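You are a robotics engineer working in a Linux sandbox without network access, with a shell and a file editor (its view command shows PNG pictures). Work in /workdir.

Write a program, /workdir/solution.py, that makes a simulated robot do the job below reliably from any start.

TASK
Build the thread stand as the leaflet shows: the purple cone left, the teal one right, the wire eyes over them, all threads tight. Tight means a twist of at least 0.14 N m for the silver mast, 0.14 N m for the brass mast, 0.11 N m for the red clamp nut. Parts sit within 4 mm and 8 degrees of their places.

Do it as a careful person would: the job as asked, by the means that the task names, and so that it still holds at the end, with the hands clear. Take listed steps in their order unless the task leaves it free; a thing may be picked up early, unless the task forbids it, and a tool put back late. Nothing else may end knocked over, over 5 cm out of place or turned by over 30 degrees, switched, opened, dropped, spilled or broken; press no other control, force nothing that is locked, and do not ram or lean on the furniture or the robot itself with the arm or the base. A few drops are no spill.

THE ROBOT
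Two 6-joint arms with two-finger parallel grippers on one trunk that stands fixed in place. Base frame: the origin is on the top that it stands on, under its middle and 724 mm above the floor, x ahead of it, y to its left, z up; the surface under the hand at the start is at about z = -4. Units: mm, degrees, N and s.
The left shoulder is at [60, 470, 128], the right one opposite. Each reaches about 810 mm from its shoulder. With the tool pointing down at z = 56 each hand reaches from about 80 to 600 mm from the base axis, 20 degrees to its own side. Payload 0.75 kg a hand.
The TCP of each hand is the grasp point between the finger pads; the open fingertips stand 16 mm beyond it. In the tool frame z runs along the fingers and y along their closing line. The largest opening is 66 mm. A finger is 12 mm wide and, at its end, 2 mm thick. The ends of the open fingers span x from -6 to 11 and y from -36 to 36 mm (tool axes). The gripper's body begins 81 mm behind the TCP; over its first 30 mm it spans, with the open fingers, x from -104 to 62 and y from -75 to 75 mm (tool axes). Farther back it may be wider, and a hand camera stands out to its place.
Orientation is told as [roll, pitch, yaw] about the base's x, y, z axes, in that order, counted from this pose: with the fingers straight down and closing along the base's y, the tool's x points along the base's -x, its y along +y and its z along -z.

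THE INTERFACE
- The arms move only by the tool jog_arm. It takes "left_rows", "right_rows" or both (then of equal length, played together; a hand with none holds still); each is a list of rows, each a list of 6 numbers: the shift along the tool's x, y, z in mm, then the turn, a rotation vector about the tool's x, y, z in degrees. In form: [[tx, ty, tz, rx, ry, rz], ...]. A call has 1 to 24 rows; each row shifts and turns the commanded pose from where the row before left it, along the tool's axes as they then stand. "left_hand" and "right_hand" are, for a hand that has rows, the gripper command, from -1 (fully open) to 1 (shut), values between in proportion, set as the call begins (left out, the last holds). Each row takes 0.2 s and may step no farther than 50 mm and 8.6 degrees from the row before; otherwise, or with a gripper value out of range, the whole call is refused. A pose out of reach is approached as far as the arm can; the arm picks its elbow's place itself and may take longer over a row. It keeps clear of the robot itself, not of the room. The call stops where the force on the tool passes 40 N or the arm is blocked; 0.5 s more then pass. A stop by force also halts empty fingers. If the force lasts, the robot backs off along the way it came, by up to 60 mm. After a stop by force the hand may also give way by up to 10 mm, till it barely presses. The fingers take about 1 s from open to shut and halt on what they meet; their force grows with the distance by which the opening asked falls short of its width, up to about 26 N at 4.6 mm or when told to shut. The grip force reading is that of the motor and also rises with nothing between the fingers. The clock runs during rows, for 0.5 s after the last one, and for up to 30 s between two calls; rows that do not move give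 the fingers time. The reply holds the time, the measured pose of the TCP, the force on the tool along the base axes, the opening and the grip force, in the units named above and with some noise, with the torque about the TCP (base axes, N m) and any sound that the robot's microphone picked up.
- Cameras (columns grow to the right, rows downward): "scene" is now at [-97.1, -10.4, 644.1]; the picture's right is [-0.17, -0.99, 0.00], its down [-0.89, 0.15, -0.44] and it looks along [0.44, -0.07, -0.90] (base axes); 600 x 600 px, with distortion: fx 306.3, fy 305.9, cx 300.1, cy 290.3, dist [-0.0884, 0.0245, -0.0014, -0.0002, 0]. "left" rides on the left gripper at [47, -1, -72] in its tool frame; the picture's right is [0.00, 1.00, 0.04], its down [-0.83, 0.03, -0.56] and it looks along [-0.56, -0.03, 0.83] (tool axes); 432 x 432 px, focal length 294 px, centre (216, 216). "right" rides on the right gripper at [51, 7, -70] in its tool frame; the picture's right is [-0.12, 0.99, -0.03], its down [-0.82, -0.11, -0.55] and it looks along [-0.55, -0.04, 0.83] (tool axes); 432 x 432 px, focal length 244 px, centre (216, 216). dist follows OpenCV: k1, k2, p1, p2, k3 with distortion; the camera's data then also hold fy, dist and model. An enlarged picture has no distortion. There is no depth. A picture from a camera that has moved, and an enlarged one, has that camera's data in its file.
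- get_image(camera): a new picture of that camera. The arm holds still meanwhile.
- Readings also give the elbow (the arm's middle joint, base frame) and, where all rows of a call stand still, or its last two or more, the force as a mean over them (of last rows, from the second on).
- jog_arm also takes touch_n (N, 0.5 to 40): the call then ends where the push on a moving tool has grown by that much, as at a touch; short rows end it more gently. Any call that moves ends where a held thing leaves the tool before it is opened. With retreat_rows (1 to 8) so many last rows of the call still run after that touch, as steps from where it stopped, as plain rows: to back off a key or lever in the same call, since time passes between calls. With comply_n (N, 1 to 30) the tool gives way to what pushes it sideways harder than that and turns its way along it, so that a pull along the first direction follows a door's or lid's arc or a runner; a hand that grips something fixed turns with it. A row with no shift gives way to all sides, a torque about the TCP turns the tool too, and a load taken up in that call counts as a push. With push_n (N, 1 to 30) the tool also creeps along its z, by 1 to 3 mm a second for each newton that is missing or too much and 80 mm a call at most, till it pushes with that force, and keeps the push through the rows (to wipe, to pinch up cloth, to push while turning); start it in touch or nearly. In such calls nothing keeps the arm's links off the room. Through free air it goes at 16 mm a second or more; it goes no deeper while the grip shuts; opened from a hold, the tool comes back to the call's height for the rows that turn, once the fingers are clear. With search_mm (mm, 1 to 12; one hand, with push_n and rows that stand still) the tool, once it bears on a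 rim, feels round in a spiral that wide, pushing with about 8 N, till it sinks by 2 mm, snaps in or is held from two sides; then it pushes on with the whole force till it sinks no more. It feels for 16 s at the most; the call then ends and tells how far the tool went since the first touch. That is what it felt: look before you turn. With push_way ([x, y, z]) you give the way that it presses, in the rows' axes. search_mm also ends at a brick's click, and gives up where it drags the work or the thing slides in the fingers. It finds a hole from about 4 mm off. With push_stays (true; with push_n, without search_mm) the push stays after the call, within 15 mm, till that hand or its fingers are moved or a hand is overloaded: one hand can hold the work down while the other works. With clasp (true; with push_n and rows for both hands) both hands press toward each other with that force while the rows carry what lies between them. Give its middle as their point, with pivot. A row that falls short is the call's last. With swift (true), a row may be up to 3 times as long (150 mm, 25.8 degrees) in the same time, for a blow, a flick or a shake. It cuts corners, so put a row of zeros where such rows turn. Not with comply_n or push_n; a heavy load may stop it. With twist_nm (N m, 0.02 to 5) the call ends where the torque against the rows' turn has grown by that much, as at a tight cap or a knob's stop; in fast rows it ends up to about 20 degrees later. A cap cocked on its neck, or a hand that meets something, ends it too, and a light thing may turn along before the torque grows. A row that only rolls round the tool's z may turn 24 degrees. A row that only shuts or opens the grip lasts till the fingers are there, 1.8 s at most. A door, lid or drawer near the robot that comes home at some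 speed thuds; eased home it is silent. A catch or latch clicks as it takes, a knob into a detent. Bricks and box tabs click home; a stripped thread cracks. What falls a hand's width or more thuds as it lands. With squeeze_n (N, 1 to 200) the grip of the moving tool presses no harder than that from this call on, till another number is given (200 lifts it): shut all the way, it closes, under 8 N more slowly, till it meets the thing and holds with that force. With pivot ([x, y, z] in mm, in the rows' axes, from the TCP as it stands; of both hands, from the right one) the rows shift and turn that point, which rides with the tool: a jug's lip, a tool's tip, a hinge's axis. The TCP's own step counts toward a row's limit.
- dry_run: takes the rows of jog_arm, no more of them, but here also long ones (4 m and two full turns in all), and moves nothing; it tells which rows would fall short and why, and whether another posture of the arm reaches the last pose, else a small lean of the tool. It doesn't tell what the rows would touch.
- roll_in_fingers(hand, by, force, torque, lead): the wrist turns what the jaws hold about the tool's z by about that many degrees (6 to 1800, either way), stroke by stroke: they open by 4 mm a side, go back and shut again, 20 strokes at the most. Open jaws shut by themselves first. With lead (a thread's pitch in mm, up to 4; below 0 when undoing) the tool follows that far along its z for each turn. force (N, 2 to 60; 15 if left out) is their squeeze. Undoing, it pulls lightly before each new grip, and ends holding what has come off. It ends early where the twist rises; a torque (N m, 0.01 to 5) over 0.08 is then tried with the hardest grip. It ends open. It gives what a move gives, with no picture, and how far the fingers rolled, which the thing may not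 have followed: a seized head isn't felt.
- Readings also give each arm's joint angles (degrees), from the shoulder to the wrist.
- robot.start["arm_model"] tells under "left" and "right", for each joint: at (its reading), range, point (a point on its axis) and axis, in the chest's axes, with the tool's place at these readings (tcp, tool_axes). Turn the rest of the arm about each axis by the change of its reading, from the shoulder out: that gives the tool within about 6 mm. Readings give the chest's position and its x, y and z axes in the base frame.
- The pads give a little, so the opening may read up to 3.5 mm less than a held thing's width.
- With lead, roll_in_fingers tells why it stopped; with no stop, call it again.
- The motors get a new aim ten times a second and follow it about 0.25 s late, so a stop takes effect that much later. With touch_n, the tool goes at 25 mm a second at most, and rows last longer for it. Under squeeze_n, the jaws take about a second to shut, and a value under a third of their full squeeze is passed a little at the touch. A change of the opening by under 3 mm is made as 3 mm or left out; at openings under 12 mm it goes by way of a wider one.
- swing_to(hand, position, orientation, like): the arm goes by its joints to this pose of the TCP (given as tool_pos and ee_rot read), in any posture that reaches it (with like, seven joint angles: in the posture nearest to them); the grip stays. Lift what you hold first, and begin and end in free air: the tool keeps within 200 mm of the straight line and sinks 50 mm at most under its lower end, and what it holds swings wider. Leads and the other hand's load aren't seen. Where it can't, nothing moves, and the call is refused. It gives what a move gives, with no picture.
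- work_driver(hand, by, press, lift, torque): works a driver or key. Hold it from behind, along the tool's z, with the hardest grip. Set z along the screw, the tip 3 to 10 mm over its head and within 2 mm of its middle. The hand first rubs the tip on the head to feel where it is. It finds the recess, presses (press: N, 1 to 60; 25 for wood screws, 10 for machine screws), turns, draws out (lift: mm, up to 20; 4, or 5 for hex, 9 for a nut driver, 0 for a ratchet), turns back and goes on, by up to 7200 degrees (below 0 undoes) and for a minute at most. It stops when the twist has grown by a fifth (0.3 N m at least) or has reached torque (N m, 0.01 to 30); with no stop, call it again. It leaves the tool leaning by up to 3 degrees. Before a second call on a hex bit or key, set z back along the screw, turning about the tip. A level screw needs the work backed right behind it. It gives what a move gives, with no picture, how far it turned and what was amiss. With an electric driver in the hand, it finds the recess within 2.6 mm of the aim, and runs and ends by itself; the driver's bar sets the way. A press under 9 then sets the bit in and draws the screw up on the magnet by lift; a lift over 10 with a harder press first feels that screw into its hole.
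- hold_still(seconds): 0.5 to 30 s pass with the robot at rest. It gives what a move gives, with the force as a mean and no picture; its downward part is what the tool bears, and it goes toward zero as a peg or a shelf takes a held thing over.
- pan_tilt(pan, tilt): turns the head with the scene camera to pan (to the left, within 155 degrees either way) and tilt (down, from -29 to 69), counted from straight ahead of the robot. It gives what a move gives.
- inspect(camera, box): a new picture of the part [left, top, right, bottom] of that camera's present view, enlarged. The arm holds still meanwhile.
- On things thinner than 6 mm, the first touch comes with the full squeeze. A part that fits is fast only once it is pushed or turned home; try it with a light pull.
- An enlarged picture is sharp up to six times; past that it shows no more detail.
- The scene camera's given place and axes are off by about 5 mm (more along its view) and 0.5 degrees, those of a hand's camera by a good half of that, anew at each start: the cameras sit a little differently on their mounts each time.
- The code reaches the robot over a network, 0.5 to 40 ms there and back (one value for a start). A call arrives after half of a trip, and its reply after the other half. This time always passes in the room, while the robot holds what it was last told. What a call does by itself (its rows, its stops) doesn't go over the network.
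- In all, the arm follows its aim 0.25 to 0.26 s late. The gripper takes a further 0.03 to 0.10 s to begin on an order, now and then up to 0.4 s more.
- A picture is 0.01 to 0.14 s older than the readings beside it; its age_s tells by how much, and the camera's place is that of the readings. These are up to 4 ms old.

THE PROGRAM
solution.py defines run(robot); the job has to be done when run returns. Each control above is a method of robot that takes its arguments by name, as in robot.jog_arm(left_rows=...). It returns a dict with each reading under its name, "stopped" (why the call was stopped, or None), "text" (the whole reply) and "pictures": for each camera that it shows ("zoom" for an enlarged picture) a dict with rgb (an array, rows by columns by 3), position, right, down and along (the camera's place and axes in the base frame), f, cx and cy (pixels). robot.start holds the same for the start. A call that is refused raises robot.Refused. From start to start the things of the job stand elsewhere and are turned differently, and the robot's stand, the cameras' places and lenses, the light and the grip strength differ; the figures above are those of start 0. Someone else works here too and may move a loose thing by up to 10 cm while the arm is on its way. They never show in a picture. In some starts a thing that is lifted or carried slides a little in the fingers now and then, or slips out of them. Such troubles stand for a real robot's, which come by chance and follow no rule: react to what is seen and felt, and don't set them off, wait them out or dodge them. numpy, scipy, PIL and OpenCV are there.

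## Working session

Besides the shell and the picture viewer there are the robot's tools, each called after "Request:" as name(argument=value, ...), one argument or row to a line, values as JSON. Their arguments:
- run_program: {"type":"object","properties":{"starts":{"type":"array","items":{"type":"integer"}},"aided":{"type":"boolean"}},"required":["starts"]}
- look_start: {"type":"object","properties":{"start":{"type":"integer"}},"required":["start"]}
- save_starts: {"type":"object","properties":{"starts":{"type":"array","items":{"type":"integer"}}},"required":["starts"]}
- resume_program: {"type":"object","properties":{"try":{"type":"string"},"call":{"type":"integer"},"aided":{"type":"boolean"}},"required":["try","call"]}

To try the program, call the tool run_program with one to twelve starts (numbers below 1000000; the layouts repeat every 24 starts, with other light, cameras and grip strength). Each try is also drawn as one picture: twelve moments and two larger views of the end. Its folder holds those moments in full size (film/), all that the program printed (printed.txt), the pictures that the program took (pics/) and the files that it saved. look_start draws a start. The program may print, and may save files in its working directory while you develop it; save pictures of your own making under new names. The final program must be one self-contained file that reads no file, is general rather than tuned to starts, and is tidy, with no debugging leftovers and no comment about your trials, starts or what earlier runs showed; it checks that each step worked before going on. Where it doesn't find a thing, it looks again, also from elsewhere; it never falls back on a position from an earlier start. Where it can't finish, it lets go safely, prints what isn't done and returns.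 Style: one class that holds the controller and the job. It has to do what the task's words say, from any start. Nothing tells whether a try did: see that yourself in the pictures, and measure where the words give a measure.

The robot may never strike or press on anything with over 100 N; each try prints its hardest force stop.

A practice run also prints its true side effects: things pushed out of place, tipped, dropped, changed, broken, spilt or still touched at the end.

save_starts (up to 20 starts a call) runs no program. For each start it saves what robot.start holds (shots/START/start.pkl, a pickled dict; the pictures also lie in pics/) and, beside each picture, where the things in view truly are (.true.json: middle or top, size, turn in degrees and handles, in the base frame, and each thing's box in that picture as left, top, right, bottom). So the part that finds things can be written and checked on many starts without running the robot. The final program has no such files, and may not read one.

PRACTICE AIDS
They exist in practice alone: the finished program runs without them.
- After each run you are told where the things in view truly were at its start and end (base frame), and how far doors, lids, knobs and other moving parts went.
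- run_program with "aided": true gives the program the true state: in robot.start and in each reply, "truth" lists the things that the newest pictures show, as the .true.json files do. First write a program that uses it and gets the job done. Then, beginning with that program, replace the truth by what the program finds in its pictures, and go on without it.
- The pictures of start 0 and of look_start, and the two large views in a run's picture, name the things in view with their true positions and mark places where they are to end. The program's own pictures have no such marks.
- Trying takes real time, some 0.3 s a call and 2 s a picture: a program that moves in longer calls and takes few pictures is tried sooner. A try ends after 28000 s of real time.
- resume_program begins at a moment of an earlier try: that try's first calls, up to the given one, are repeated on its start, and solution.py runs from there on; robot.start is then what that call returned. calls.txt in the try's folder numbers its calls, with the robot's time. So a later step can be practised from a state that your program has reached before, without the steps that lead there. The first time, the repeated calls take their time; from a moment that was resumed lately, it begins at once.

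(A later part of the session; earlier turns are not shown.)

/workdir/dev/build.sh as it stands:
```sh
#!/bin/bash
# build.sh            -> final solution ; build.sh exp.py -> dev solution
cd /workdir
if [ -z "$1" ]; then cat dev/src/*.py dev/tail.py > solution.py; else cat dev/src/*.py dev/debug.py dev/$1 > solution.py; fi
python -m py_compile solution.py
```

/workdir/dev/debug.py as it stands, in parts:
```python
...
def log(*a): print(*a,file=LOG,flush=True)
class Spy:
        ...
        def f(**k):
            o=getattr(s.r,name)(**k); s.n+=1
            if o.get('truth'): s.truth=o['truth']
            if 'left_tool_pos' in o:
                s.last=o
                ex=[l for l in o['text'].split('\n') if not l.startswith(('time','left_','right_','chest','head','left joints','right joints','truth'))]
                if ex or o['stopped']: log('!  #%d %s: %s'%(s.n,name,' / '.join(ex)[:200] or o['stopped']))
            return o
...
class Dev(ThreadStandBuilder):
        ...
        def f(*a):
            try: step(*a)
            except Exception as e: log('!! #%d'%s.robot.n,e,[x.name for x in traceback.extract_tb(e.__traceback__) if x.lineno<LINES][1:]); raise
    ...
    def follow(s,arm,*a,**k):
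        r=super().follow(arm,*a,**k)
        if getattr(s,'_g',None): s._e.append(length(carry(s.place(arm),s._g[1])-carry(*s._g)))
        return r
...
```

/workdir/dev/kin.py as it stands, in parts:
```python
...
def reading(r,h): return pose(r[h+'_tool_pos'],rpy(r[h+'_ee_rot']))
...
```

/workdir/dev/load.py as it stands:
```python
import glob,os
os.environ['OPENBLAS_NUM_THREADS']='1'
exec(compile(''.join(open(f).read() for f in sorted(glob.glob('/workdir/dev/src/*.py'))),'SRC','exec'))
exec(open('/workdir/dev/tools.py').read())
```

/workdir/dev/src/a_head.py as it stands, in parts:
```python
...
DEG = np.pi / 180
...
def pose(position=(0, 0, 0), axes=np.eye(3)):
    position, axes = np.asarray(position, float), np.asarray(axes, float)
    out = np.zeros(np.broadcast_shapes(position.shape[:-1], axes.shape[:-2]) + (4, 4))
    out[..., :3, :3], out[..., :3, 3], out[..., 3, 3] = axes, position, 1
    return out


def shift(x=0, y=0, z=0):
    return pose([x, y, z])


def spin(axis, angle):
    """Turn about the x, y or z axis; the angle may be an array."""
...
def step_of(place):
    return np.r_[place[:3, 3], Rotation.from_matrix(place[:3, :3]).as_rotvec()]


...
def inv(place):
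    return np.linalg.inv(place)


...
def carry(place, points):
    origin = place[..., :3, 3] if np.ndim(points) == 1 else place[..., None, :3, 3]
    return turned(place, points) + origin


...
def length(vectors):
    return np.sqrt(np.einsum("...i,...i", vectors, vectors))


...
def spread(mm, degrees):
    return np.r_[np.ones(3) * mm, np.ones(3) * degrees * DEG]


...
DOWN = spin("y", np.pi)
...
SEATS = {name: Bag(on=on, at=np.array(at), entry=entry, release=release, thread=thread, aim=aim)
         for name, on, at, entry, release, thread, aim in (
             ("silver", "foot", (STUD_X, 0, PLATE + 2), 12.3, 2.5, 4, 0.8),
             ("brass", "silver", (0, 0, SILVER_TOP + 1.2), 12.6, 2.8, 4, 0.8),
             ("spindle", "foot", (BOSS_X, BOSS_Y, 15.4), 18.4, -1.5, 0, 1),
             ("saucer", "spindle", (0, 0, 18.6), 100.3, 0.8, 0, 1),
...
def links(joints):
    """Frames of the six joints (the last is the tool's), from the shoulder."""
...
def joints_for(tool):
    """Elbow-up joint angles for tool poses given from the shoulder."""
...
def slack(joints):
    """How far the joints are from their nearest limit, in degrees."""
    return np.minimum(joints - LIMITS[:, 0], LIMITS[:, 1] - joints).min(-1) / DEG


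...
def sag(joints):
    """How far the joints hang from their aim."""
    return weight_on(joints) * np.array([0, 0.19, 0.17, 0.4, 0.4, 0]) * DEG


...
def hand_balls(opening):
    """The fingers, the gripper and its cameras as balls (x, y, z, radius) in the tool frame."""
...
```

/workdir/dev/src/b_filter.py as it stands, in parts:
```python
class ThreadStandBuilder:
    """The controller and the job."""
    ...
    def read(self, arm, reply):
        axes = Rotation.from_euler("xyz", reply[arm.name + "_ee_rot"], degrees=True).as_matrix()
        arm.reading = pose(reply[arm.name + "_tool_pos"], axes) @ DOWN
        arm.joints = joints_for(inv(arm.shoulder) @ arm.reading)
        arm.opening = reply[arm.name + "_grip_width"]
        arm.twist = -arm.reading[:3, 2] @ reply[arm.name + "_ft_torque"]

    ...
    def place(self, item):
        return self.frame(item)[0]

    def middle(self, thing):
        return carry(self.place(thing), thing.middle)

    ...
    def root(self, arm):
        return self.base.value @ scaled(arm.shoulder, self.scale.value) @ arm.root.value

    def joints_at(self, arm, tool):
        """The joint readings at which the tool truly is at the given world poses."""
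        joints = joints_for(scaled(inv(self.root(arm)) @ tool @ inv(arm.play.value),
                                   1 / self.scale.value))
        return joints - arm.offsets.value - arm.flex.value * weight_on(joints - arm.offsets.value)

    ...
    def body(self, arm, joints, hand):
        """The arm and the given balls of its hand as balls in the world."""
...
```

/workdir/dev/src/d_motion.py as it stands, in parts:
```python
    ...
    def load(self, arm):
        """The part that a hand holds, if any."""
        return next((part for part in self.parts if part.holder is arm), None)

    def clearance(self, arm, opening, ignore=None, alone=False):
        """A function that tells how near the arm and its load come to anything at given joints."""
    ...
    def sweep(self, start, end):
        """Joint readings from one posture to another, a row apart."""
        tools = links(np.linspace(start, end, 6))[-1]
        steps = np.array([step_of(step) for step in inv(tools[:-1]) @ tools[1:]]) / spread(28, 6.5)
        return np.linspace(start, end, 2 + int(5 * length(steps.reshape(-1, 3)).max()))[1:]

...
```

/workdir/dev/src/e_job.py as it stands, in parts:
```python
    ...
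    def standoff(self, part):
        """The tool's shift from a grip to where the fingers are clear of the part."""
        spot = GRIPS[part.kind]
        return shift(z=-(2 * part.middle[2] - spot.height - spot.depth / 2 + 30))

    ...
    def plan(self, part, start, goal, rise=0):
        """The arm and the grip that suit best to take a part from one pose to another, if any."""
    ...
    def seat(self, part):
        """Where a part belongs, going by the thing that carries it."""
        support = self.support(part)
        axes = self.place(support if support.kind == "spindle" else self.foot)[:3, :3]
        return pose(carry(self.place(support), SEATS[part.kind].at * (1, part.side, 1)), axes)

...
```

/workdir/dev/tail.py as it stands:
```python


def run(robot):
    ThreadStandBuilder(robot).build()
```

Request:
run_program(
  starts=[25,26,27,28],
)

```text
start 25: the program ran to its end; ended at 889 s after 803 calls; force stops 0; side effects: none; picture: runs/021_start25/film.png
truly, at the start (base frame, mm): thread guide bar middle [150.0, -27.0, 16.0], turned 94.0 degrees; wooden spindle middle [116.0, 149.0, 72.0], turned 78.0 degrees; cone saucer middle [195.0, 138.0, 17.0], turned 172.0 degrees; purple serger cone middle [308.0, 254.0, 62.0], turned -91.0 degrees; wooden spindle middle [160.0, -205.0, 72.0], turned -82.0 degrees; cone saucer middle [236.0, -297.0, 17.0], turned -116.0 degrees; teal serger cone middle [360.0, -322.0, 62.0], turned 160.0 degrees; silver mast middle [295.0, 151.0, 70.0], turned -99.0 degrees; brass mast middle [320.0, -173.0, 71.0], turned -113.0 degrees; red clamp nut middle [131.0, -181.0, 19.0], turned 93.0 degrees; thread stand foot middle [273.0, -11.0, 28.0], turned -83.0 degrees; leaflet middle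 [519.0, -332.0, 131.0], turned -84.0 degrees; thread stand parts board middle [226.0, -17.0, 14.0], turned -83.0 degrees; orange t-shirt middle [330.0, -675.0, 24.0], its own corners (two of the hem, then the upper outer ends) [[348.0, -681.0, -1.0], [308.0, -627.0, -1.0], [281.0, -594.0, 3.0], [404.0, -739.0, -1.0]], the middle of its top edge [315.0, -562.0, -1.0], 24% lying open; cream pillowcase middle [766.0, -338.0, 161.0], its own corners [[627.0, -171.0, 158.0], [628.0, -178.0, 160.0], [626.0, -176.0, 162.0], [634.0, -172.0, 162.0]], 28% lying open; ironing board middle [758.0, -243.0, -283.0], turned -83.0 degrees
truly, at the end (base frame, mm): thread guide bar middle [150.0, -27.0, 16.0], turned 94.0 degrees; cone saucer middle [255.0, -73.0, 52.0], turned -110.0 degrees; purple serger cone middle [239.0, 44.0, 102.0], turned -128.0 degrees; cone saucer middle [239.0, 45.0, 52.0], turned -86.0 degrees; teal serger cone middle [255.0, -72.0, 102.0], turned -133.0 degrees; silver mast middle [311.0, -6.0, 86.0], turned 0.0 degrees; brass mast middle [311.0, -6.0, 194.0], turned -2.0 degrees; red clamp nut middle [131.0, -181.0, 19.0], turned 93.0 degrees; leaflet middle [519.0, -332.0, 131.0], turned -84.0 degrees; orange t-shirt middle [330.0, -675.0, 24.0], its own corners (two of the hem, then the upper outer ends) [[348.0, -681.0, -1.0], [308.0, -627.0, -1.0], [281.0, -594.0, 3.0], [404.0, -739.0, -1.0]], the middle of its top edge [315.0, -562.0, -1.0], 24% lying open
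truly, parts that move: iron heat dial turns from 0 (shut) to 270 (open) degrees: 0 at the start, 0 to 0 on the way, 0 at the end
Mishap: the saucer is not where it was.
Mishap: the right arm has no free way.
Mishap: the right arm has no free way.
Mishap: the right arm has no free way.
Mishap: the right arm has no free way.
Mishap: the right arm has no free way.
Mishap: the right arm has no free way.
Mishap: the right arm has no free way.
Mishap: the right arm has no free way.
Mishap: the right arm has no free way.
Not done: the guide bar is not fast in its place.
Not done: the clamp nut is not fast in its place.

start 26: the program ran to its end; ended at 1387 s after 1219 calls; force stops 0; side effects: none; picture: runs/021_start26/film.png
truly, at the start (base frame, mm): thread guide bar middle [141.0, -95.0, 15.0], turned 102.0 degrees; wooden spindle middle [75.0, 82.0, 71.0], turned 73.0 degrees; cone saucer middle [187.0, 259.0, 15.0], turned -147.0 degrees; purple serger cone middle [195.0, 72.0, 62.0], turned 121.0 degrees; wooden spindle middle [185.0, -268.0, 71.0], turned 128.0 degrees; cone saucer middle [202.0, -330.0, 16.0], turned 50.0 degrees; teal serger cone middle [377.0, -314.0, 62.0], turned -160.0 degrees; silver mast middle [294.0, 89.0, 70.0], turned 43.0 degrees; brass mast middle [344.0, -186.0, 71.0], turned 105.0 degrees; red clamp nut middle [313.0, -358.0, 18.0], turned 90.0 degrees; leaflet middle [555.0, -347.0, 130.0], turned -75.0 degrees; thread stand foot middle [274.0, -61.0, 27.0], turned -76.0 degrees; thread stand parts board middle [228.0, -73.0, 13.0], turned -76.0 degrees; orange t-shirt middle [411.0, -714.0, 23.0], its own corners (two of the hem, then the upper outer ends) [[430.0, -717.0, -2.0], [383.0, -669.0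, -2.0], [353.0, -639.0, 2.0], [493.0, -768.0, -2.0]], the middle of its top edge [383.0, -603.0, -1.0], 24% lying open
truly, at the end (base frame, mm): thread guide bar middle [282.0, -59.0, 237.0], turned -76.0 degrees; wooden spindle middle [234.0, -11.0, 87.0], turned 90.0 degrees; cone saucer middle [234.0, -11.0, 52.0], turned 154.0 degrees; purple serger cone middle [235.0, -11.0, 101.0], turned 124.0 degrees; wooden spindle middle [262.0, -126.0, 87.0], turned -172.0 degrees; cone saucer middle [261.0, -126.0, 52.0], turned 64.0 degrees; teal serger cone middle [261.0, -125.0, 101.0], turned -82.0 degrees; silver mast middle [310.0, -53.0, 85.0], turned -54.0 degrees; brass mast middle [310.0, -53.0, 194.0], turned 26.0 degrees; red clamp nut middle [310.0, -53.0, 253.0], turned 28.0 degrees; leaflet middle [555.0, -347.0, 130.0], turned -75.0 degrees; thread stand parts board middle [228.0, -73.0, 13.0], turned -76.0 degrees; thread stand foot middle [274.0, -62.0, 27.0], turned -76.0 degrees; orange t-shirt middle [411.0, -714.0, 23.0], its own corners (two of the hem, then the upper outer ends) [[430.0, -717.0, -2.0], [383.0, -669.0, -2.0], [353.0, -639.0, 2.0], [493.0, -768.0, -2.0]], the middle of its top edge [383.0, -603.0, -1.0], 24% lying open
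truly, parts that move: iron heat dial turns from 0 (shut) to 270 (open) degrees: 0 at the start, 0 to 0 on the way, 0 at the end

start 27: the program ran to its end; ended at 868 s after 786 calls; force stops 0; side effects: none; picture: runs/021_start27/film.png
truly, at the start (base frame, mm): thread guide bar middle [126.0, -18.0, 9.0], turned 96.0 degrees; wooden spindle middle [109.0, 149.0, 63.0], turned 112.0 degrees; cone saucer middle [187.0, 152.0, 10.0], turned -102.0 degrees; purple serger cone middle [288.0, 209.0, 54.0], turned 111.0 degrees; wooden spindle middle [134.0, -197.0, 63.0], turned 145.0 degrees; cone saucer middle [189.0, -333.0, 10.0], turned 106.0 degrees; teal serger cone middle [295.0, -323.0, 54.0], turned -93.0 degrees; silver mast middle [290.0, -183.0, 62.0], turned 44.0 degrees; brass mast middle [269.0, 160.0, 63.0], turned -72.0 degrees; red clamp nut middle [209.0, -196.0, 12.0], turned -170.0 degrees; leaflet middle [486.0, -354.0, 124.0], turned -84.0 degrees; thread stand foot middle [254.0, -15.0, 20.0], turned -86.0 degrees; thread stand parts board middle [208.0, -18.0, 7.0], turned -86.0 degrees; iron heat dial middle [706.0, 23.0, 227.0], turned to 0.0 degrees (shut 0.0, open 270.0); iron middle [705.0, 38.0, 224.0], turned -86.0 degrees; ironing board middle [727.0, -271.0, -290.0], turned -86.0 degrees
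truly, at the end (base frame, mm): thread guide bar middle [126.0, -18.0, 9.0], turned 96.0 degrees; wooden spindle middle [223.0, 41.0, 78.0], turned 103.0 degrees; cone saucer middle [188.0, 152.0, 10.0], turned -102.0 degrees; purple serger cone middle [288.0, 209.0, 54.0], turned 111.0 degrees; wooden spindle middle [231.0, -74.0, 78.0], turned 173.0 degrees; cone saucer middle [189.0, -333.0, 10.0], turned 106.0 degrees; teal serger cone middle [295.0, -323.0, 54.0], turned -93.0 degrees; silver mast middle [290.0, -12.0, 77.0], turned -116.0 degrees; brass mast middle [290.0, -12.0, 182.0], turned 2.0 degrees; red clamp nut middle [209.0, -196.0, 12.0], turned -170.0 degrees; leaflet middle [486.0, -354.0, 124.0], turned -84.0 degrees; orange t-shirt middle [278.0, -681.0, 17.0], its own corners (two of the hem, then the upper outer ends) [[296.0, -687.0, -7.0], [258.0, -631.0, -7.0], [234.0, -597.0, -3.0], [349.0, -748.0, -8.0]], the middle of its top edge [269.0, -566.0, -7.0], 24% lying open
truly, parts that move: iron heat dial turns from 0 (shut) to 270 (open) degrees: 0 at the start, 0 to 0 on the way, 0 at the end
Mishap: the fingers have missed the saucer.
Mishap: the fingers have missed the saucer.
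Mishap: the fingers have missed the saucer.
Mishap: the fingers have missed the saucer.
Mishap: the fingers have missed the saucer.
Mishap: the fingers have missed the saucer.
Mishap: the fingers have missed the saucer.
Mishap: the fingers have missed the saucer.
Mishap: the fingers have missed the saucer.
Not done: the saucer is not fast in its place.
Not done: the saucer is not fast in its place.
Not done: the purple cone is not fast in its place.
Not done: the teal cone is not fast in its place.
Not done: the guide bar is not fast in its place.
Not done: the clamp nut is not fast in its place.

start 28: the program ran to its end; ended at 1414 s after 1336 calls; force stops 0; side effects: none; picture: runs/021_start28/film.png
truly, at the start (base frame, mm): thread guide bar middle [142.0, -40.0, 14.0], turned 103.0 degrees; wooden spindle middle [119.0, 138.0, 70.0], turned -51.0 degrees; cone saucer middle [112.0, 248.0, 15.0], turned -145.0 degrees; purple serger cone middle [251.0, -221.0, 60.0], turned -116.0 degrees; wooden spindle middle [150.0, -212.0, 70.0], turned 151.0 degrees; cone saucer middle [192.0, -370.0, 11.0], turned -30.0 degrees; teal serger cone middle [242.0, 294.0, 60.0], turned -95.0 degrees; silver mast middle [294.0, 153.0, 68.0], turned 52.0 degrees; brass mast middle [323.0, -177.0, 69.0], turned -158.0 degrees; red clamp nut middle [214.0, -173.0, 18.0], turned -98.0 degrees; thread stand foot middle [268.0, -25.0, 26.0], turned -85.0 degrees; thread stand parts board middle [222.0, -29.0, 12.0], turned -85.0 degrees; leaflet middle [499.0, -366.0, 129.0], turned -85.0 degrees; iron heat dial middle [720.0, 19.0, 241.0], turned to 0.0 degrees (shut 0.0, open 270.0); iron middle [718.0, 35.0, 238.0], turned -85.0 degrees
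truly, at the end (base frame, mm): thread guide bar middle [307.0, -14.0, 233.0], turned -131.0 degrees; cone saucer middle [276.0, 37.0, 51.0], turned -156.0 degrees; purple serger cone middle [276.0, 37.0, 99.0], turned -132.0 degrees; cone saucer middle [255.0, -78.0, 51.0], turned 126.0 degrees; teal serger cone middle [255.0, -77.0, 99.0], turned -103.0 degrees; silver mast middle [328.0, -31.0, 84.0], turned -159.0 degrees; brass mast middle [328.0, -31.0, 190.0], turned 7.0 degrees; red clamp nut middle [328.0, -31.0, 249.0], turned 30.0 degrees; leaflet middle [499.0, -366.0, 129.0], turned -85.0 degrees; orange t-shirt middle [302.0, -690.0, 23.0], its own corners (two of the hem, then the upper outer ends) [[321.0, -697.0, -2.0], [282.0, -641.0, -2.0], [257.0, -607.0, 2.0], [374.0, -757.0, -2.0]], the middle of its top edge [292.0, -576.0, -2.0], 24% lying open; thread stand foot middle [292.0, -25.0, 26.0], turned -100.0 degrees; thread stand parts board middle [222.0, -29.0, 12.0], turned -85.0 degrees
truly, parts that move: iron heat dial turns from 0 (shut) to 270 (open) degrees: 0 at the start, 0 to 0 on the way, 0 at the end
Mishap: the fingers have missed the saucer.
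Mishap: the fingers have missed the saucer.
Mishap: the guide bar is not seen where it should be.
Mishap: the guide bar is not seen where it should be.
Mishap: the guide bar is not seen where it should be.
Mishap: the guide bar is not seen where it should be.
Mishap: the guide bar is not seen where it should be.
Mishap: the guide bar is not seen where it should be.
Mishap: the guide bar is not seen where it should be.
Mishap: the guide bar is not seen where it should be.
Mishap: the guide bar is not seen where it should be.
Not done: the guide bar is not fast in its place.
Not done: the clamp nut is not fast in its place.
```

```bash
cd /workdir; cat > dev/lg.sh <<'EOF'
#!/bin/bash
# lg.sh RUN : anomalies and tightening of each start
for d in /workdir/runs/$1*; do echo "### $(basename $d)"; grep -E "^!|\+ tighten|END" $d/log.txt | sed 's/^.*+ tighten/+ tighten/' | awk '{k=$0; gsub(/#[0-9]+/,"",k); if (c[k]++<2) print}' | cut -c1-${2:-170} | head -${3:-22}; done
EOF
chmod +x dev/lg.sh; dev/lg.sh 021
```

```text
### 021_start25
+ tighten silver mast True n 3 w [22.6 23.5 23.8] T [15 28 19] median 18
+ tighten brass mast True n 4 w [22.9 23.2 23.8 24.1] T [16 30 28 13] median 21
!  #515 weak saucer 6%
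!  #517 find saucer left True 84% [ -23. -267.    7.] lean 0 was [-11. 151.   7.]
!! #517 the saucer is not where it was ['mount', 'grasp', 'reach_in']
!  #597 find saucer scene True 79% [-14. 204.   7.] lean 0 was [ -24. -268.    6.]
!! #767 the right arm has no free way ['mount', 'grasp', 'reach_in', 'travel']
!! #770 the right arm has no free way ['mount', 'grasp', 'reach_in', 'travel']
== END ['guide bar', 'clamp nut'] t=837
### 021_start26
+ tighten silver mast True n 3 w [22.6 23.  23.8] T [18 30 23] median 22
+ tighten brass mast True n 6 w [22.6 22.6 22.6 23.4 23.8] T [14 18 35 27 25] median 21
!  #592 jog_arm: right hand out of reach, approached as far as the arm can: row 3 (row 3: the arm would meet the robot's body; short by 3.0 mm and 0.0 degrees)
!  #593 jog_arm: right hand out of reach, approached as far as the arm can: row 1 (row 1: the arm would meet the robot's body; short by 6.0 mm and 1.0 degrees)
!  #594 jog_arm: right hand out of reach, approached as far as the arm can: row 1 (row 1: the arm would meet the robot's body; short by 7.0 mm and 1.0 degrees)
!  #595 jog_arm: right hand out of reach, approached as far as the arm can: row 1 (row 1: the arm would meet the robot's body; short by 7.0 mm and 1.0 degrees)
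!  #598 jog_arm: right hand out of reach, approached as far as the arm can: row 1 (row 1: the arm would meet the robot's body; short by 8.0 mm and 1.0 degrees)
!  #599 jog_arm: right hand out of reach, approached as far as the arm can: row 1 (row 1: the arm would meet the robot's body; short by 8.0 mm and 1.0 degrees)
!  #600 jog_arm: right hand out of reach, approached as far as the arm can: row 1 (row 1: the arm would meet the robot's body; short by 9.0 mm and 1.0 degrees)
!  #602 jog_arm: right hand out of reach, approached as far as the arm can: row 1 (row 1: the arm would meet the robot's body; short by 10.0 mm and 1.0 degrees)
+ tighten clamp nut True n 48 w [25.4 25.4 25.4 25.7 26.1] T [ 4  6 20 22 20] median 7
== END [] t=1382
### 021_start27
+ tighten silver mast True n 6 w [22.  21.7 21.6 22.3 23. ] T [-1 12 22 34 21] median 16
+ tighten brass mast True n 10 w [21.8 21.7 22.3 22.8 23. ] T [14 21 34 29 20] median 18
!  #484 jog_arm: right hand out of reach, approached as far as the arm can: row 8 (row 8: the arm would meet the robot's body; short by 14.0 mm and 2.0 degrees)
!  #489 jog_arm: right hand out of reach, approached as far as the arm can: row 1 (row 1: the arm would meet the robot's body; short by 10.0 mm and 4.0 degrees)
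!  #490 jog_arm: right hand out of reach, approached as far as the arm can: row 1 (row 1: the arm would meet the robot's body; short by 10.0 mm and 4.0 degrees)
!  #491 jog_arm: right hand out of reach, approached as far as the arm can: row 1 (row 1: the arm would meet the robot's body; short by 11.0 mm and 4.0 degrees)
!  #492 jog_arm: right hand out of reach, approached as far as the arm can: row 1 (row 1: the arm would meet the robot's body; short by 11.0 mm and 5.0 degrees)
!  #493 jog_arm: right hand out of reach, approached as far as the arm can: row 1 (row 1: the arm would meet the robot's body; short by 12.0 mm and 5.0 degrees)
!  #494 jog_arm: right hand out of reach, approached as far as the arm can: row 1 (row 1: the arm would meet the robot's body; short by 13.0 mm and 5.0 degrees)
!  #495 jog_arm: right hand out of reach, approached as far as the arm can: row 1 (row 1: the arm would meet the robot's body; short by 14.0 mm and 5.0 degrees)
!  #496 jog_arm: right hand out of reach, approached as far as the arm can: row 1 (row 1: the arm would meet the robot's body; short by 14.0 mm and 5.0 degrees)
!  #497 jog_arm: right hand out of reach, approached as far as the arm can: row 1 (row 1: the arm would meet the robot's body; short by 15.0 mm and 5.0 degrees)
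!  #498 jog_arm: right hand out of reach, approached as far as the arm can: row 1 (row 1: the arm would meet the robot's body; short by 15.0 mm and 5.0 degrees)
!  #499 jog_arm: right hand out of reach, approached as far as the arm can: row 1 (row 1: the arm would meet the robot's body; short by 8.0 mm and 1.0 degrees)
!  #500 jog_arm: right hand out of reach, approached as far as the arm can: row 1 (row 1: the arm would meet the robot's body; short by 38.0 mm and 5.0 degrees)
!  #501 jog_arm: right hand out of reach, approached as far as the arm can: row 1 (row 1: the arm would meet the robot's body; short by 39.0 mm and 5.0 degrees)
!  #502 jog_arm: right hand out of reach, approached as far as the arm can: row 1 (row 1: the arm would meet the robot's body; short by 41.0 mm and 5.0 degrees)
!  #503 jog_arm: right hand out of reach, approached as far as the arm can: row 1 (row 1: the arm would meet the robot's body; short by 42.0 mm and 5.0 degrees)
!  #504 jog_arm: right hand out of reach, approached as far as the arm can: row 1 (row 1: the arm would meet the robot's body; short by 40.0 mm and 5.0 degrees)
!  #505 jog_arm: right hand out of reach, approached as far as the arm can: row 1 (row 1: the arm would meet the robot's body; short by 42.0 mm and 5.0 degrees)
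!  #508 jog_arm: right hand out of reach, approached as far as the arm can: row 1 (row 1: the arm would meet the robot's body; short by 43.0 mm and 5.0 degrees)
!! #510 the fingers have missed the saucer ['mount', 'grasp']
### 021_start28
!  #191 track foot 8->83% [ 18.6   3.2   0.    0.   -0.  -12.8]
!  #194 track silver mast 46->75% [ 0.1  0.1 -3.2 -0.9 -1.   4.3]
+ tighten silver mast True n 3 w [23.  22.1 22. ] T [ 5 -6 46] median 4
+ tighten brass mast True n 6 w [23.6 23.2 22.3 22.1 22.1] T [21 14 -4 17 49] median 15
!  #623 jog_arm: right hand out of reach, approached as far as the arm can: row 15 (row 15: the arm would meet the robot's body; short by 4.0 mm and 5.0 degrees)
!  #631 jog_arm: right hand out of reach, approached as far as the arm can: row 1 (row 1: the arm would meet the robot's body; short by 7.0 mm and 1.0 degrees)
!  #632 jog_arm: right hand out of reach, approached as far as the arm can: row 1 (row 1: the arm would meet the robot's body; short by 28.0 mm and 1.0 degrees)
!  #633 jog_arm: right hand out of reach, approached as far as the arm can: row 1 (row 1: the arm would meet the robot's body; short by 29.0 mm and 1.0 degrees)
!  #634 jog_arm: right hand out of reach, approached as far as the arm can: row 1 (row 1: the arm would meet the robot's body; short by 29.0 mm and 1.0 degrees)
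!  #635 jog_arm: right hand out of reach, approached as far as the arm can: row 1 (row 1: the arm would meet the robot's body; short by 30.0 mm and 1.0 degrees)
!  #637 jog_arm: right hand out of reach, approached as far as the arm can: row 1 (row 1: the arm would meet the robot's body; short by 32.0 mm and 1.0 degrees)
!  #638 jog_arm: right hand out of reach, approached as far as the arm can: row 1 (row 1: the arm would meet the robot's body; short by 32.0 mm and 1.0 degrees)
!  #639 jog_arm: right hand out of reach, approached as far as the arm can: row 1 (row 1: the arm would meet the robot's body; short by 31.0 mm and 1.0 degrees)
!  #640 jog_arm: right hand out of reach, approached as far as the arm can: row 1 (row 1: the arm would meet the robot's body; short by 33.0 mm and 1.0 degrees)
!  #641 jog_arm: right hand out of reach, approached as far as the arm can: row 1 (row 1: the arm would meet the robot's body; short by 33.0 mm and 1.0 degrees)
!! #642 the fingers have missed the saucer ['mount', 'grasp']
!  #670 jog_arm: right hand out of reach, approached as far as the arm can: row 1 (row 1: the arm would meet the robot's body; short by 7.0 mm and 0.0 degrees)
!  #671 jog_arm: right hand out of reach, approached as far as the arm can: row 1 (row 1: the arm would meet the robot's body; short by 28.0 mm and 1.0 degrees)
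!  #672 jog_arm: right hand out of reach, approached as far as the arm can: row 1 (row 1: the arm would meet the robot's body; short by 26.0 mm and 1.0 degrees)
!  #674 jog_arm: right hand out of reach, approached as far as the arm can: row 1 (row 1: the arm would meet the robot's body; short by 27.0 mm and 0.0 degrees)
!  #675 jog_arm: right hand out of reach, approached as far as the arm can: row 1 (row 1: the arm would meet the robot's body; short by 28.0 mm and 0.0 degrees)
!  #676 jog_arm: right hand out of reach, approached as far as the arm can: row 1 (row 1: the arm would meet the robot's body; short by 27.0 mm and 0.0 degrees)
```

```bash
cd /workdir && sed -i 's/| awk/| grep -v "meet the robot" | awk/' dev/lg.sh; S='s/ w2/ /g; s/ T\([0-9-]\)/t\1/g; s/ F\([0-9]\)/f\1/g; s/,//g'; for s in 25 26 27 28; do echo "## $s"; grep -E "^ w|arc|STAND (silver|brass|clamp|guide)" runs/021_start$s/log.txt | sed "$S; s/tilt \[[^]]*\]//" | cut -c1-130; done
```

```text
## 25
+ #151 STAND silver mast at [-0.  -0.1  3.8]  foot [45.8 -0.  -0.1] 78%
+ arc silver mast left tilt 0 deg 322.5
 w14.8t8f7 w14.8t6f10 w14.8t15f9 w14.8t17f8
+ #225 STAND silver mast at [ 0.2 -0.2  0.5]  foot [46.5  0.6  0.1] 76%
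+ arc silver mast right tilt 28 deg 247.5
 2.6t14f3 3.5t27f6 3.8t18f6
+ #270 STAND silver mast at [ 0.1 -0.2  0.4]  foot [46.5  0.5  0.2] 75%
+ #316 STAND brass mast at [0.  0.1 3.1]  foot [46.5  0.5  0.2] 86%
+ arc brass mast right tilt 10 deg 202.5
 w14.8t6f6 w14.8t4f10 w14.8t9f9 w14.8t8f7 w14.8t18f7
+ #369 STAND brass mast at [-0.   0.   0.1]  foot [46.7  0.5  0.5] 86%
+ arc brass mast right tilt 28 deg 202.5
 2.9t16f5 3.2t29f6 3.8t27f7 4.1t13f7
+ #399 STAND brass mast at [-0.  -0.  -0.1]  foot [46.7  0.4  0.4] 83%
## 26
+ #154 STAND silver mast at [-0.   0.   4.2]  foot [45.7  0.1  0.1] 79%
+ arc silver mast right tilt 0 deg 330.0
 w14.8t8f1 w14.8t10f2 w14.8t10f5 w14.8t17f4 w14.8t20f3
+ #205 STAND silver mast at [0.1 0.2 0.5]  foot [45.6 -0.1  0.2] 78%
+ arc silver mast right tilt 28 deg 315.0
 2.6t18f7 3.0t30f7 3.8t22f7
+ #246 STAND silver mast at [ 0.  -0.   0.2]  foot [45.6 -0.   0.3] 74%
+ #295 STAND silver mast at [-0.   0.1  0.2]  foot [45.6 -0.1  0.2] 77%
+ #344 STAND brass mast at [ 0.1 -0.   3.6]  foot [45.7 -0.2  0.1] 86%
+ arc brass mast right tilt 10 deg 322.5
 w14.8t7f10 w14.8t9f9 w14.8t3f6 w14.8t15f7
+ #398 STAND brass mast at [ 0.1  0.  -0.1]  foot [45.7 -0.2  0.1] 86%
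+ arc brass mast right tilt 28 deg 255.0
 3.4t0f3 2.6t14f4 2.6t18f4 2.6t35f2 3.4t27f4 3.8t24f6
+ #436 STAND brass mast at [ 0.  -0.  -0.2]  foot [45.8 -0.1  0.1] 83%
+ #892 STAND guide bar at [-0.4  0.4  0.2]  yaw -0.4 foot [45.8 -0.  -0.1] 87%
+ #978 STAND clamp nut at [0.1 0.  5.8]  foot [45.7  0.   0. ] 78%
+ arc clamp nut right tilt 10 deg 195.0
 6.1t10f6 5.7t9f6 4.6t9f8 6.1t8f7 6.1t6f12 4.6t5f9 4.6t9f6 6.1t12f9 6.1t9f8 4.6t7f9 6.1t5f12
+ #1101 STAND clamp nut at [0.1 0.1 0.7]  foot [45.8 -0.2  0. ] 78%
+ #1107 STAND guide bar at [-0.5  0.3  0.1]  yaw 0.1 foot [45.8 -0.2 -0.1] 83%
+ arc clamp nut right tilt 10 deg 210.0
 5.7t2f11 5.7t10f10 5.7t5f8 5.7t7f8 5.7t9f9 5.7t7f12 5.7t4f4 5.7t4f2 5.7t2f2 5.7t2f3 5.7t4f4 5.7t2f4 5.7t6f4 5.7t7f3 5.7t9f4 5.7t0
+ #1199 STAND clamp nut at [ 0.1  0.2 -0.4]  foot [45.8 -0.3 -0.2] 80%
+ #1219 STAND guide bar at [-0.4  0.4  0.2]  yaw -0.3 foot [45.7 -0.1 -0.2] 82%
## 27
+ #127 STAND silver mast at [0.1 0.1 3.3]  foot [45.5 -0.1  0. ] 84%
+ arc silver mast left tilt 0 deg 322.5
 w14.1t7f4 w14.1t4f11 w14.1t14f3 w14.1t14f4
+ #187 STAND silver mast at [ 0.2 -0.1  0.4]  foot [45.6  0.1 -0.1] 81%
+ arc silver mast right tilt 28 deg 262.5
 2.8t0f5 2.0t-1f6 1.7t11f5 1.6t22f5 2.3t34f6 3.0t20f5
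+ #222 STAND silver mast at [ 0.1 -0.   0.2]  foot [45.7 -0.2 -0. ] 78%
+ #273 STAND brass mast at [0.1 0.  2.7]  foot [45.7 -0.1 -0.1] 88%
+ arc brass mast right tilt 10 deg 247.5
 w14.4t3f6 w14.4t0f7 w14.4t7f8 w14.4t11f7
+ #333 STAND brass mast at [-0. -0. -0.]  foot [45.8 -0.2 -0.1] 88%
+ arc brass mast right tilt 28 deg 225.0
 3.1t17f9 3.1t24f9 3.4t16f6 3.2t9f5 2.5t1f5 1.8t13f4 1.7t21f3 2.3t33f3 2.8t28f15 3.0t20f15
+ #373 STAND brass mast at [ 0.   0.  -0.2]  foot [45.8 -0.3 -0.1] 85%
## 28
+ #135 STAND silver mast at [ 0.1 -0.1  3.5]  foot [45.7  0.2  0.1] 81%
+ arc silver mast left tilt 0 deg 322.5
 w14.4t6f10 w14.4t8f3 w12.4t16f12 w1.1t30f7
+ #194 STAND silver mast at [ 0.3 -0.1  0.6]  foot [ 68.7  -2.  -14.5] 75%
+ arc silver mast right tilt 28 deg 225.0
 3.0t4f6 2.1t-5f6 2.0t45f5
+ #231 STAND silver mast at [ 0.1 -0.1  0.2]  foot [ 68.8  -2.2 -14.5] 71%
+ #299 STAND silver mast at [0.2 0.1 0.2]  foot [ 68.7  -2.4 -14.5] 78%
+ #334 STAND brass mast at [0.1 0.2 2.8]  foot [ 68.9  -2.5 -14.6] 85%
+ arc brass mast right tilt 10 deg 240.0
 w14.6t3f10 w14.6t9f11 w14.6t2f9 w14.6t14f9
+ #410 STAND brass mast at [0. 0. 0.]  foot [ 69.1  -2.7 -14.7] 89%
+ arc brass mast right tilt 28 deg 225.0
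 3.6t8f6 3.6t20f6 3.2t13f5 2.3t-4f4 2.1t16f6 2.1t48f5
+ #452 STAND brass mast at [ 0.1  0.1 -0. ]  foot [ 69.1  -2.6 -14.8] 82%
+ #984 STAND guide bar at [-1.  -0.5  0.3]  yaw -0.2 foot [ 68.9  -2.6 -14.8] 89%
+ #1055 STAND clamp nut at [-0.2  0.   6. ]  foot [ 69.   -2.6 -14.8] 82%
+ arc clamp nut right tilt 20 deg 150.0
 4.1t12f10 5.4t10f10 5.7t5f12 4.1t12f7 5.6t7f9 5.7t5f8 4.5t9f7 4.1t7f10 5.4t6f10 5.7t16f6 3.9t0f8 5.4t5f6  settle [2.5]
 5.7t3f9 4.1t5f7
+ #1170 STAND clamp nut at [-0.1  0.1  0.8]  foot [ 69.   -2.6 -14.9] 77%
```

```bash
cd /workdir && sed -n '/== clamp nut/,$p' runs/021_start28/log.txt | head -32 | cut -c1-210
```

```text
== clamp nut #984 t=958 cpu=111
+ plan clamp nut right tilt 12 cost 8.0
  #995 look boa 84%/256 foo 79%/260 sau 73%/228 con 89%/282 nut 81%/436 | arms 0.0 0.3
  #1010 look nut 73%/294 boa 86%/219 foo 67%/253 sau 74%/336 con 93%/118 con 90%/486 | arms 1.0 0.2
    clamp nut at [ -86.2 -155.9 -191.5] tilt [-0.5  0.8] in hand [ 1.6 -0.  18.4] [-12.1  -0.1] F [ 0.4  0.3 -3.3]
  #1016 look nut 76%/220 boa 73%/92 bra 83%/236 sau 57%/63 con 89%/135 bar 87%/1055 | arms 0.1 0.7
    clamp nut at [ 1.4  0.9 26.1] tilt [-0.2 -0.4] in hand [ 0.9 -0.1 19.3] [-11.9   0. ] F [-4.  -7.3 -4.9]
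  settle [11.9  3.2  2.9  1.8  2.2  1.7  1.9  1.3  1.4  1.7  1.4]
  #1029 look nut 77%/242 boa 84%/128 sil 46%/66 bra 88%/249 sau 63%/83 con 93%/211 bar 89%/1070 | arms 0.1 0.5
    clamp nut at [ 0.5  1.4 14.1] tilt [-0.3 -0.6] in hand [ 0.9 -0.1 19.3] [-11.6  -0. ] F [2.8 4.5 3. ]
  #1042 look nut 79%/244 boa 85%/121 sil 42%/66 bra 88%/244 sau 62%/83 con 92%/212 bar 89%/1057 | arms 0.0 0.3
    clamp nut at [ 0.2 -0.5 14.1] tilt [-0.2 -0.1] in hand [ 0.9 -0.1 19.2] [-11.5  -0. ] F [-0.1 -0.1 -0.8]
  #1046 look nut 79%/236 boa 85%/121 sil 60%/70 bra 89%/234 sau 59%/83 con 93%/225 bar 90%/1024 | arms 0.2 0.2
    clamp nut at [ 0.1 -0.2  5.8] tilt [-0.5 -0.9] in hand [ 0.8 -0.2 19.2] [-11.2   0.2] F [4.4 5.8 1.5]

  #1052 look boa 88%/256 foo 74%/618 sil 72%/277 bra 88%/251 sau 75%/219 sau 67%/377 con 90%/583 con 87%/365 bar 81%/504 nut 76%/164 | arms 0.1 0.3
  #1055 look boa 92%/82 bra 92%/178 con 98%/117 bar 93%/1070 nut 82%/486 | arms 0.4 0.1
+ #1055 STAND clamp nut at [-0.2  0.   6. ] tilt [-0.6 -0.5] foot [ 69.   -2.6 -14.8] 82%
== screw #1055 t=1022 cpu=119
  #1060 look boa 93%/200 sil 56%/79 bra 90%/201 con 92%/180 bar 88%/772 nut 81%/435 | arms 0.1 0.7
  settle [3.2 1.3 1.2 1.2 1.3 1.3 1.2 1.6 1.6 1.6 1.6]
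+ arc clamp nut right tilt 20 deg 150.0
 w24.1 T12 F10, w25.4 T10 F10, w25.7 T5 F12, w24.1 T12 F7, w25.6 T7 F9, w25.7 T5 F8, w24.5 T9 F7, w24.1 T7 F10, w25.4 T6 F10, w25.7 T16 F6, w23.9 T0 F8, w25.4 T5 F6,  settle [2.5]
 w25.7 T3 F9, w24.1 T5 F7,
  #1167 look boa 90%/292 foo 72%/615 sil 60%/276 bra 62%/294 sau 75%/219 sau 63%/369 con 86%/570 con 87%/365 bar 7%/476 nut 76%/142 d4 | arms 0.3 0.9
  #1170 look sil 65%/63 bra 84%/191 con 96%/82 bar 14%/1024 nut 77%/444 | arms 0.1 0.7
+ #1170 STAND clamp nut at [-0.1  0.1  0.8] tilt [-0.5 -0.3] foot [ 69.   -2.6 -14.9] 77%
  #1173 look boa 89%/292 foo 71%/614 sil 59%/273 bra 62%/294 sau 78%/220 sau 65%/370 con 87%/569 con 88%/365 bar 10%/475 d1 nut 77%/139 | arms 0.2 0.3
  #1176 look boa 87%/181 foo 81%/79 sil 49%/159 bra 68%/316 sau 49%/75 con 91%/325 con 91%/257 bar 12%/945 nut 70%/253 | arms 0.1 0.1
!  #1176 weak guide bar 12%
!! #1176 the guide bar is not seen where it should be ['screw', 'square_bar', 'check_stand']
== clamp nut #1178 t=1274 cpu=124
```

```bash
cd /workdir && grep -h "plan saucer" runs/021_start2[678]/log.txt | uniq; sed -n '485p;490p' runs/021_start27/calls.txt | cut -c1-200; cat > dev/t9.py <<'EOF'
exec(open('/workdir/dev/load.py').read())
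def ld(run,n):
    fs=sorted(glob.glob('/workdir/runs/%s/ck_*.pkl'%run),key=lambda f:int(f[:-4].split('_')[-1])); f=[f for f in fs if int(f[:-4].split('_')[-1])<=n][-1]
    B=ThreadStandBuilder.__new__(ThreadStandBuilder); B.__dict__=pickle.load(open(f,'rb')); return B
EOF
cat > /tmp/a.py <<'EOF'
exec(open('/workdir/dev/t9.py').read())
for run,n in (('021_start26',592),('021_start27',484),('021_start28',623),('021_start25',767)):
    B=ld(run,n)
    for p in (B.parts[4:6] if n!=767 else [B.parts[8]]):
        if p.holder: continue
        p.side=int(np.sign(B.middle(p)[1])) if n!=767 else 0; f=SEATS[p.kind]
        P=B.plan(p,B.place(p),B.seat(p)@shift(z=f.release),f.entry-f.release); T=B.place(p)@P.grip
        for t in (T,T@B.standoff(p)):
            q=B.joints_at(P.arm,t); b=B.body(P.arm,q,hand_balls(66))[13:]; c=carry(inv(B.root(P.arm)),b[:,:3])/B.scale.value; d=length(c[:,:2])-b[:,3]; i=d.argmin()
            print(run,P.arm.name,(q/DEG).round(),links(q)[-1][:3,3].round(),'gap %.1f'%B.clearance(P.arm,66)(q),'nearest',c[i].round(),b[i,3].round(),d[i].round(), 'cost %.1f'%P.score)
EOF
python /tmp/a.py
```

```text
+ plan saucer right tilt 24 cost 10.2
+ plan saucer left tilt 24 cost 9.9
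+ plan saucer right tilt 24 cost 10.7
+ plan saucer right tilt 24 cost 10.3
+ plan saucer right tilt 24 cost 6.1
+ plan saucer right tilt 24 cost 6.2
+ plan saucer left tilt 24 cost 9.5
485 592.8 s jog_arm
490 595.0 s jog_arm
021_start26 right [ 39. -20. 152.  13.  26. -27.] [139. 138. -97.] gap 5.8 nearest [98. 82. 58.] 35.0 93.0 cost -10.2
021_start26 right [ 37. -30. 150.  10.  38. -25.] [132. 127. -68.] gap 15.8 nearest [91. 72. 87.] 35.0 81.0 cost -10.2
021_start26 left [ -69.    3.  131.   18.   44. -161.] [ 128. -211.  -99.] gap 6.4 nearest [ 115. -132.   42.] 34.0 141.0 cost -9.8
021_start26 left [ -70.   -2.  128.   17.   52. -159.] [ 123. -212.  -68.] gap 22.5 nearest [ 109. -133.   73.] 34.0 138.0 cost -9.8
021_start27 right [  22.   -7.  146.   33.   44. -107.] [ 127.  131. -108.] gap 5.7 nearest [ 87.  89. -16.] 21.0 104.0 cost -10.7
021_start27 right [  17.  -13.  143.   28.   53. -104.] [129. 118. -81.] gap 16.3 nearest [89. 77. 12.] 21.0 97.0 cost -10.7
021_start27 right [  21.   -6.  145.   33.   45. -109.] [ 127.  131. -108.] gap 5.7 nearest [ 88.  88. -16.] 21.0 104.0 cost -10.7
021_start27 right [  17.  -13.  143.   27.   54. -105.] [129. 118. -81.] gap 16.8 nearest [91. 76. 12.] 21.0 97.0 cost -10.7
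021_start28 right [ 43.  -6. 141.  -7.  51. 134.] [ 132.   95. -104.] gap 7.1 nearest [ 76. 107.  -5.] 21.0 111.0 cost -6.1
021_start28 right [ 44. -11. 137.  -6.  60. 133.] [132.  99. -73.] gap 22.5 nearest [142.  37.  78.] 34.0 113.0 cost -6.1
021_start28 left [-67. -12. 148. -23.  24.  39.] [  55. -212. -100.] gap 5.6 nearest [  56. -147.   59.] 35.0 122.0 cost -10.2
021_start28 left [-65. -21. 147. -18.  35.  35.] [  52. -200.  -72.] gap 22.5 nearest [  55. -135.   87.] 35.0 111.0 cost -10.2
021_start25 right [ 84.  53.  56.  -3.  93. -11.] [  58.  447. -100.] gap 5.8 nearest [ 63. 431.  -1.] 16.0 419.0 cost -11.1
021_start25 right [ 84.  54.  49.  -3. 100. -11.] [ 57. 459. -73.] gap 17.5 nearest [ 62. 443.  26.] 16.0 431.0 cost -11.1
```

```bash
cd /workdir && ls runs/021_start27/look_048* runs/021_start27/film | head -20
```

```text
runs/021_start27/look_0488.jpg

runs/021_start27/film:
00_0s.png
01_44s.png
02_77s.png
03_125s.png
04_161s.png
05_230s.png
06_285s.png
07_392s.png
08_485s.png
09_661s.png
10_773s.png
11_868s.png
```

View /workdir/runs/021_start27/film/09_661s.png

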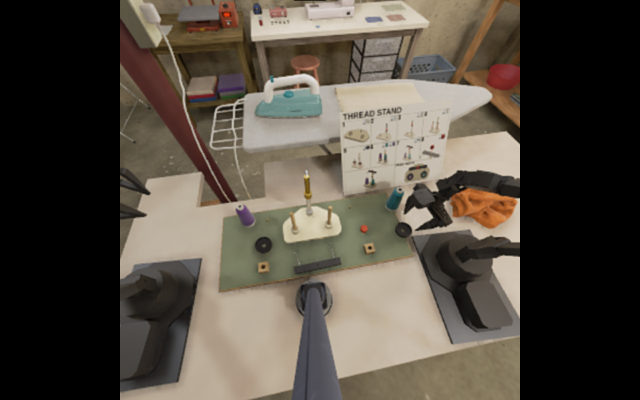

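```bash
cd /workdir && cat > dev/x6.py <<'EOF'
def run(robot):
    import re
    B=Dev(Spy(robot)); out=[]; rnd=np.random.default_rng(1)
    for arm in B.arms:
        halfway = pose((230, arm.side * 380, 270), arm.reading[:3, :3])
        for joints in (joints_for(inv(arm.shoulder) @ halfway), arm.rest): B.follow(arm, B.sweep(arm.joints, joints))
    a=B.arms[1]; cur=links(a.joints-sag(a.joints)+a.lead)[-1]
    while len(out)<700:
        pole=len(out)>=550
        az=rnd.uniform(-10,125)*DEG; z=rnd.choice([10,10,15,15,25,45,70,100])-127.8
        R=spin('z',rnd.uniform(0,6.3)); R=R@spin('y',rnd.uniform(0,45)*DEG)@spin('z',rnd.uniform(0,6.3))@DOWN
        if pole: az=rnd.uniform(-130,40)*DEG
        T=np.array([shift(-60*pole+r*np.cos(az),470*pole+r*np.sin(az),z)@R for r in (np.arange(200,39,-8) if pole else np.arange(280,119,-8))])
        q=joints_for(T); ok=np.logical_and.accumulate(slack(q)>0)
        if ok.sum()<8: continue
        T=T[ok]; P=np.concatenate([cur[None],shift(z=40)@links(np.linspace(a.joints,q[0],4)[1:3])[-1],T])
        rows=np.array([step_of(s) for s in inv(P[:-1])@P[1:]])/spread(1,1)
        r=robot.dry_run(right_rows=rows.round(3).tolist()); out.append((T,r['text']))
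        if len(out)<4: log(list(r.keys()),r['text'][:500])
    pickle.dump(out,open('dry.pkl','wb'))
EOF
dev/build.sh x6.py
```

```text
(no output)
```

Request:
resume_program(
  try="021_start27",
  call=1,
  aided=true,
)

```text
start 27: the program crashed; ended at 4 s after 0 calls; force stops 0; side effects: none; picture: runs/022_start27/film.png
truly, at the start (base frame, mm): thread guide bar middle [126.0, -18.0, 9.0], turned 96.0 degrees; wooden spindle middle [109.0, 149.0, 63.0], turned 112.0 degrees; cone saucer middle [187.0, 152.0, 10.0], turned -102.0 degrees; purple serger cone middle [288.0, 209.0, 54.0], turned 111.0 degrees; wooden spindle middle [134.0, -197.0, 63.0], turned 145.0 degrees; cone saucer middle [189.0, -333.0, 10.0], turned 106.0 degrees; teal serger cone middle [295.0, -323.0, 54.0], turned -93.0 degrees; silver mast middle [290.0, -183.0, 62.0], turned 44.0 degrees; brass mast middle [269.0, 160.0, 63.0], turned -72.0 degrees; red clamp nut middle [209.0, -196.0, 12.0], turned -170.0 degrees; leaflet middle [486.0, -354.0, 124.0], turned -84.0 degrees; thread stand foot middle [254.0, -15.0, 20.0], turned -86.0 degrees; thread stand parts board middle [208.0, -18.0, 7.0], turned -86.0 degrees; iron heat dial middle [706.0, 23.0, 227.0], turned to 0.0 degrees (shut 0.0, open 270.0); iron middle [705.0, 38.0, 224.0], turned -86.0 degrees; ironing board middle [727.0, -271.0, -290.0], turned -86.0 degrees
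truly, at the end (base frame, mm): thread guide bar middle [126.0, -18.0, 9.0], turned 96.0 degrees; wooden spindle middle [109.0, 149.0, 63.0], turned 112.0 degrees; cone saucer middle [187.0, 152.0, 10.0], turned -102.0 degrees; purple serger cone middle [288.0, 209.0, 54.0], turned 111.0 degrees; wooden spindle middle [134.0, -197.0, 63.0], turned 145.0 degrees; cone saucer middle [189.0, -333.0, 10.0], turned 106.0 degrees; teal serger cone middle [295.0, -323.0, 54.0], turned -93.0 degrees; silver mast middle [290.0, -183.0, 62.0], turned 44.0 degrees; brass mast middle [269.0, 160.0, 63.0], turned -72.0 degrees; red clamp nut middle [209.0, -196.0, 12.0], turned -170.0 degrees; leaflet middle [486.0, -354.0, 124.0], turned -84.0 degrees; thread stand foot middle [254.0, -15.0, 20.0], turned -86.0 degrees; thread stand parts board middle [208.0, -18.0, 7.0], turned -86.0 degrees; ironing board middle [727.0, -271.0, -290.0], turned -86.0 degrees; cream pillowcase middle [731.0, -366.0, 154.0], its own corners [[600.0, -192.0, 152.0], [601.0, -199.0, 153.0], [599.0, -197.0, 155.0], [607.0, -193.0, 156.0]], 28% lying open; iron heat dial middle [706.0, 23.0, 227.0], turned to 0.0 degrees (shut 0.0, open 270.0)
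truly, parts that move: iron heat dial turns from 0 (shut) to 270 (open) degrees: 0 at the start, 0 to 0 on the way, 0 at the end
Traceback (most recent call last):
  File "solution.py", line 1682, in run
    B=Dev(Spy(robot)); out=[]; rnd=np.random.default_rng(1)
  File "solution.py", line 540, in __init__
    self.head = self.new_camera("scene", None, spread(6, 0.6))
                ~~~~~~~~~~~~~~~^^^^^^^^^^^^^^^^^^^^^^^^^^^^^^^
  File "solution.py", line 553, in new_camera
    picture = self.robot.start["pictures"][name]
              ~~~~~~~~~~~~~~~~~~~~~~~~~~~~^^^^^^
KeyError: 'scene'
```

Request:
run_program(
  starts=[27],
  aided=true,
)

```text
start 27: the program ran to its end; ended at 38 s after 704 calls; force stops 0; side effects: none; picture: runs/023_start27/film.png
truly, at the start (base frame, mm): thread guide bar middle [126.0, -18.0, 9.0], turned 96.0 degrees; wooden spindle middle [109.0, 149.0, 63.0], turned 112.0 degrees; cone saucer middle [187.0, 152.0, 10.0], turned -102.0 degrees; purple serger cone middle [288.0, 209.0, 54.0], turned 111.0 degrees; wooden spindle middle [134.0, -197.0, 63.0], turned 145.0 degrees; cone saucer middle [189.0, -333.0, 10.0], turned 106.0 degrees; teal serger cone middle [295.0, -323.0, 54.0], turned -93.0 degrees; silver mast middle [290.0, -183.0, 62.0], turned 44.0 degrees; brass mast middle [269.0, 160.0, 63.0], turned -72.0 degrees; red clamp nut middle [209.0, -196.0, 12.0], turned -170.0 degrees; leaflet middle [486.0, -354.0, 124.0], turned -84.0 degrees; thread stand foot middle [254.0, -15.0, 20.0], turned -86.0 degrees; thread stand parts board middle [208.0, -18.0, 7.0], turned -86.0 degrees; iron heat dial middle [706.0, 23.0, 227.0], turned to 0.0 degrees (shut 0.0, open 270.0); iron middle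 [705.0, 38.0, 224.0], turned -86.0 degrees; ironing board middle [727.0, -271.0, -290.0], turned -86.0 degrees
truly, at the end (base frame, mm): thread guide bar middle [126.0, -18.0, 9.0], turned 96.0 degrees; wooden spindle middle [109.0, 149.0, 63.0], turned 112.0 degrees; cone saucer middle [187.0, 152.0, 10.0], turned -102.0 degrees; purple serger cone middle [288.0, 209.0, 54.0], turned 111.0 degrees; wooden spindle middle [134.0, -197.0, 63.0], turned 145.0 degrees; cone saucer middle [189.0, -333.0, 10.0], turned 106.0 degrees; teal serger cone middle [295.0, -323.0, 54.0], turned -93.0 degrees; silver mast middle [290.0, -183.0, 62.0], turned 44.0 degrees; brass mast middle [269.0, 160.0, 63.0], turned -72.0 degrees; red clamp nut middle [209.0, -196.0, 12.0], turned -170.0 degrees; leaflet middle [486.0, -354.0, 124.0], turned -84.0 degrees; orange t-shirt middle [278.0, -681.0, 17.0], its own corners (two of the hem, then the upper outer ends) [[296.0, -687.0, -7.0], [258.0, -631.0, -7.0], [234.0, -597.0, -3.0], [349.0, -748.0, -8.0]], the middle of its top edge [269.0, -566.0, -7.0], 24% lying open
truly, parts that move: iron heat dial turns from 0 (shut) to 270 (open) degrees: 0 at the start, 0 to 0 on the way, 0 at the end
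```

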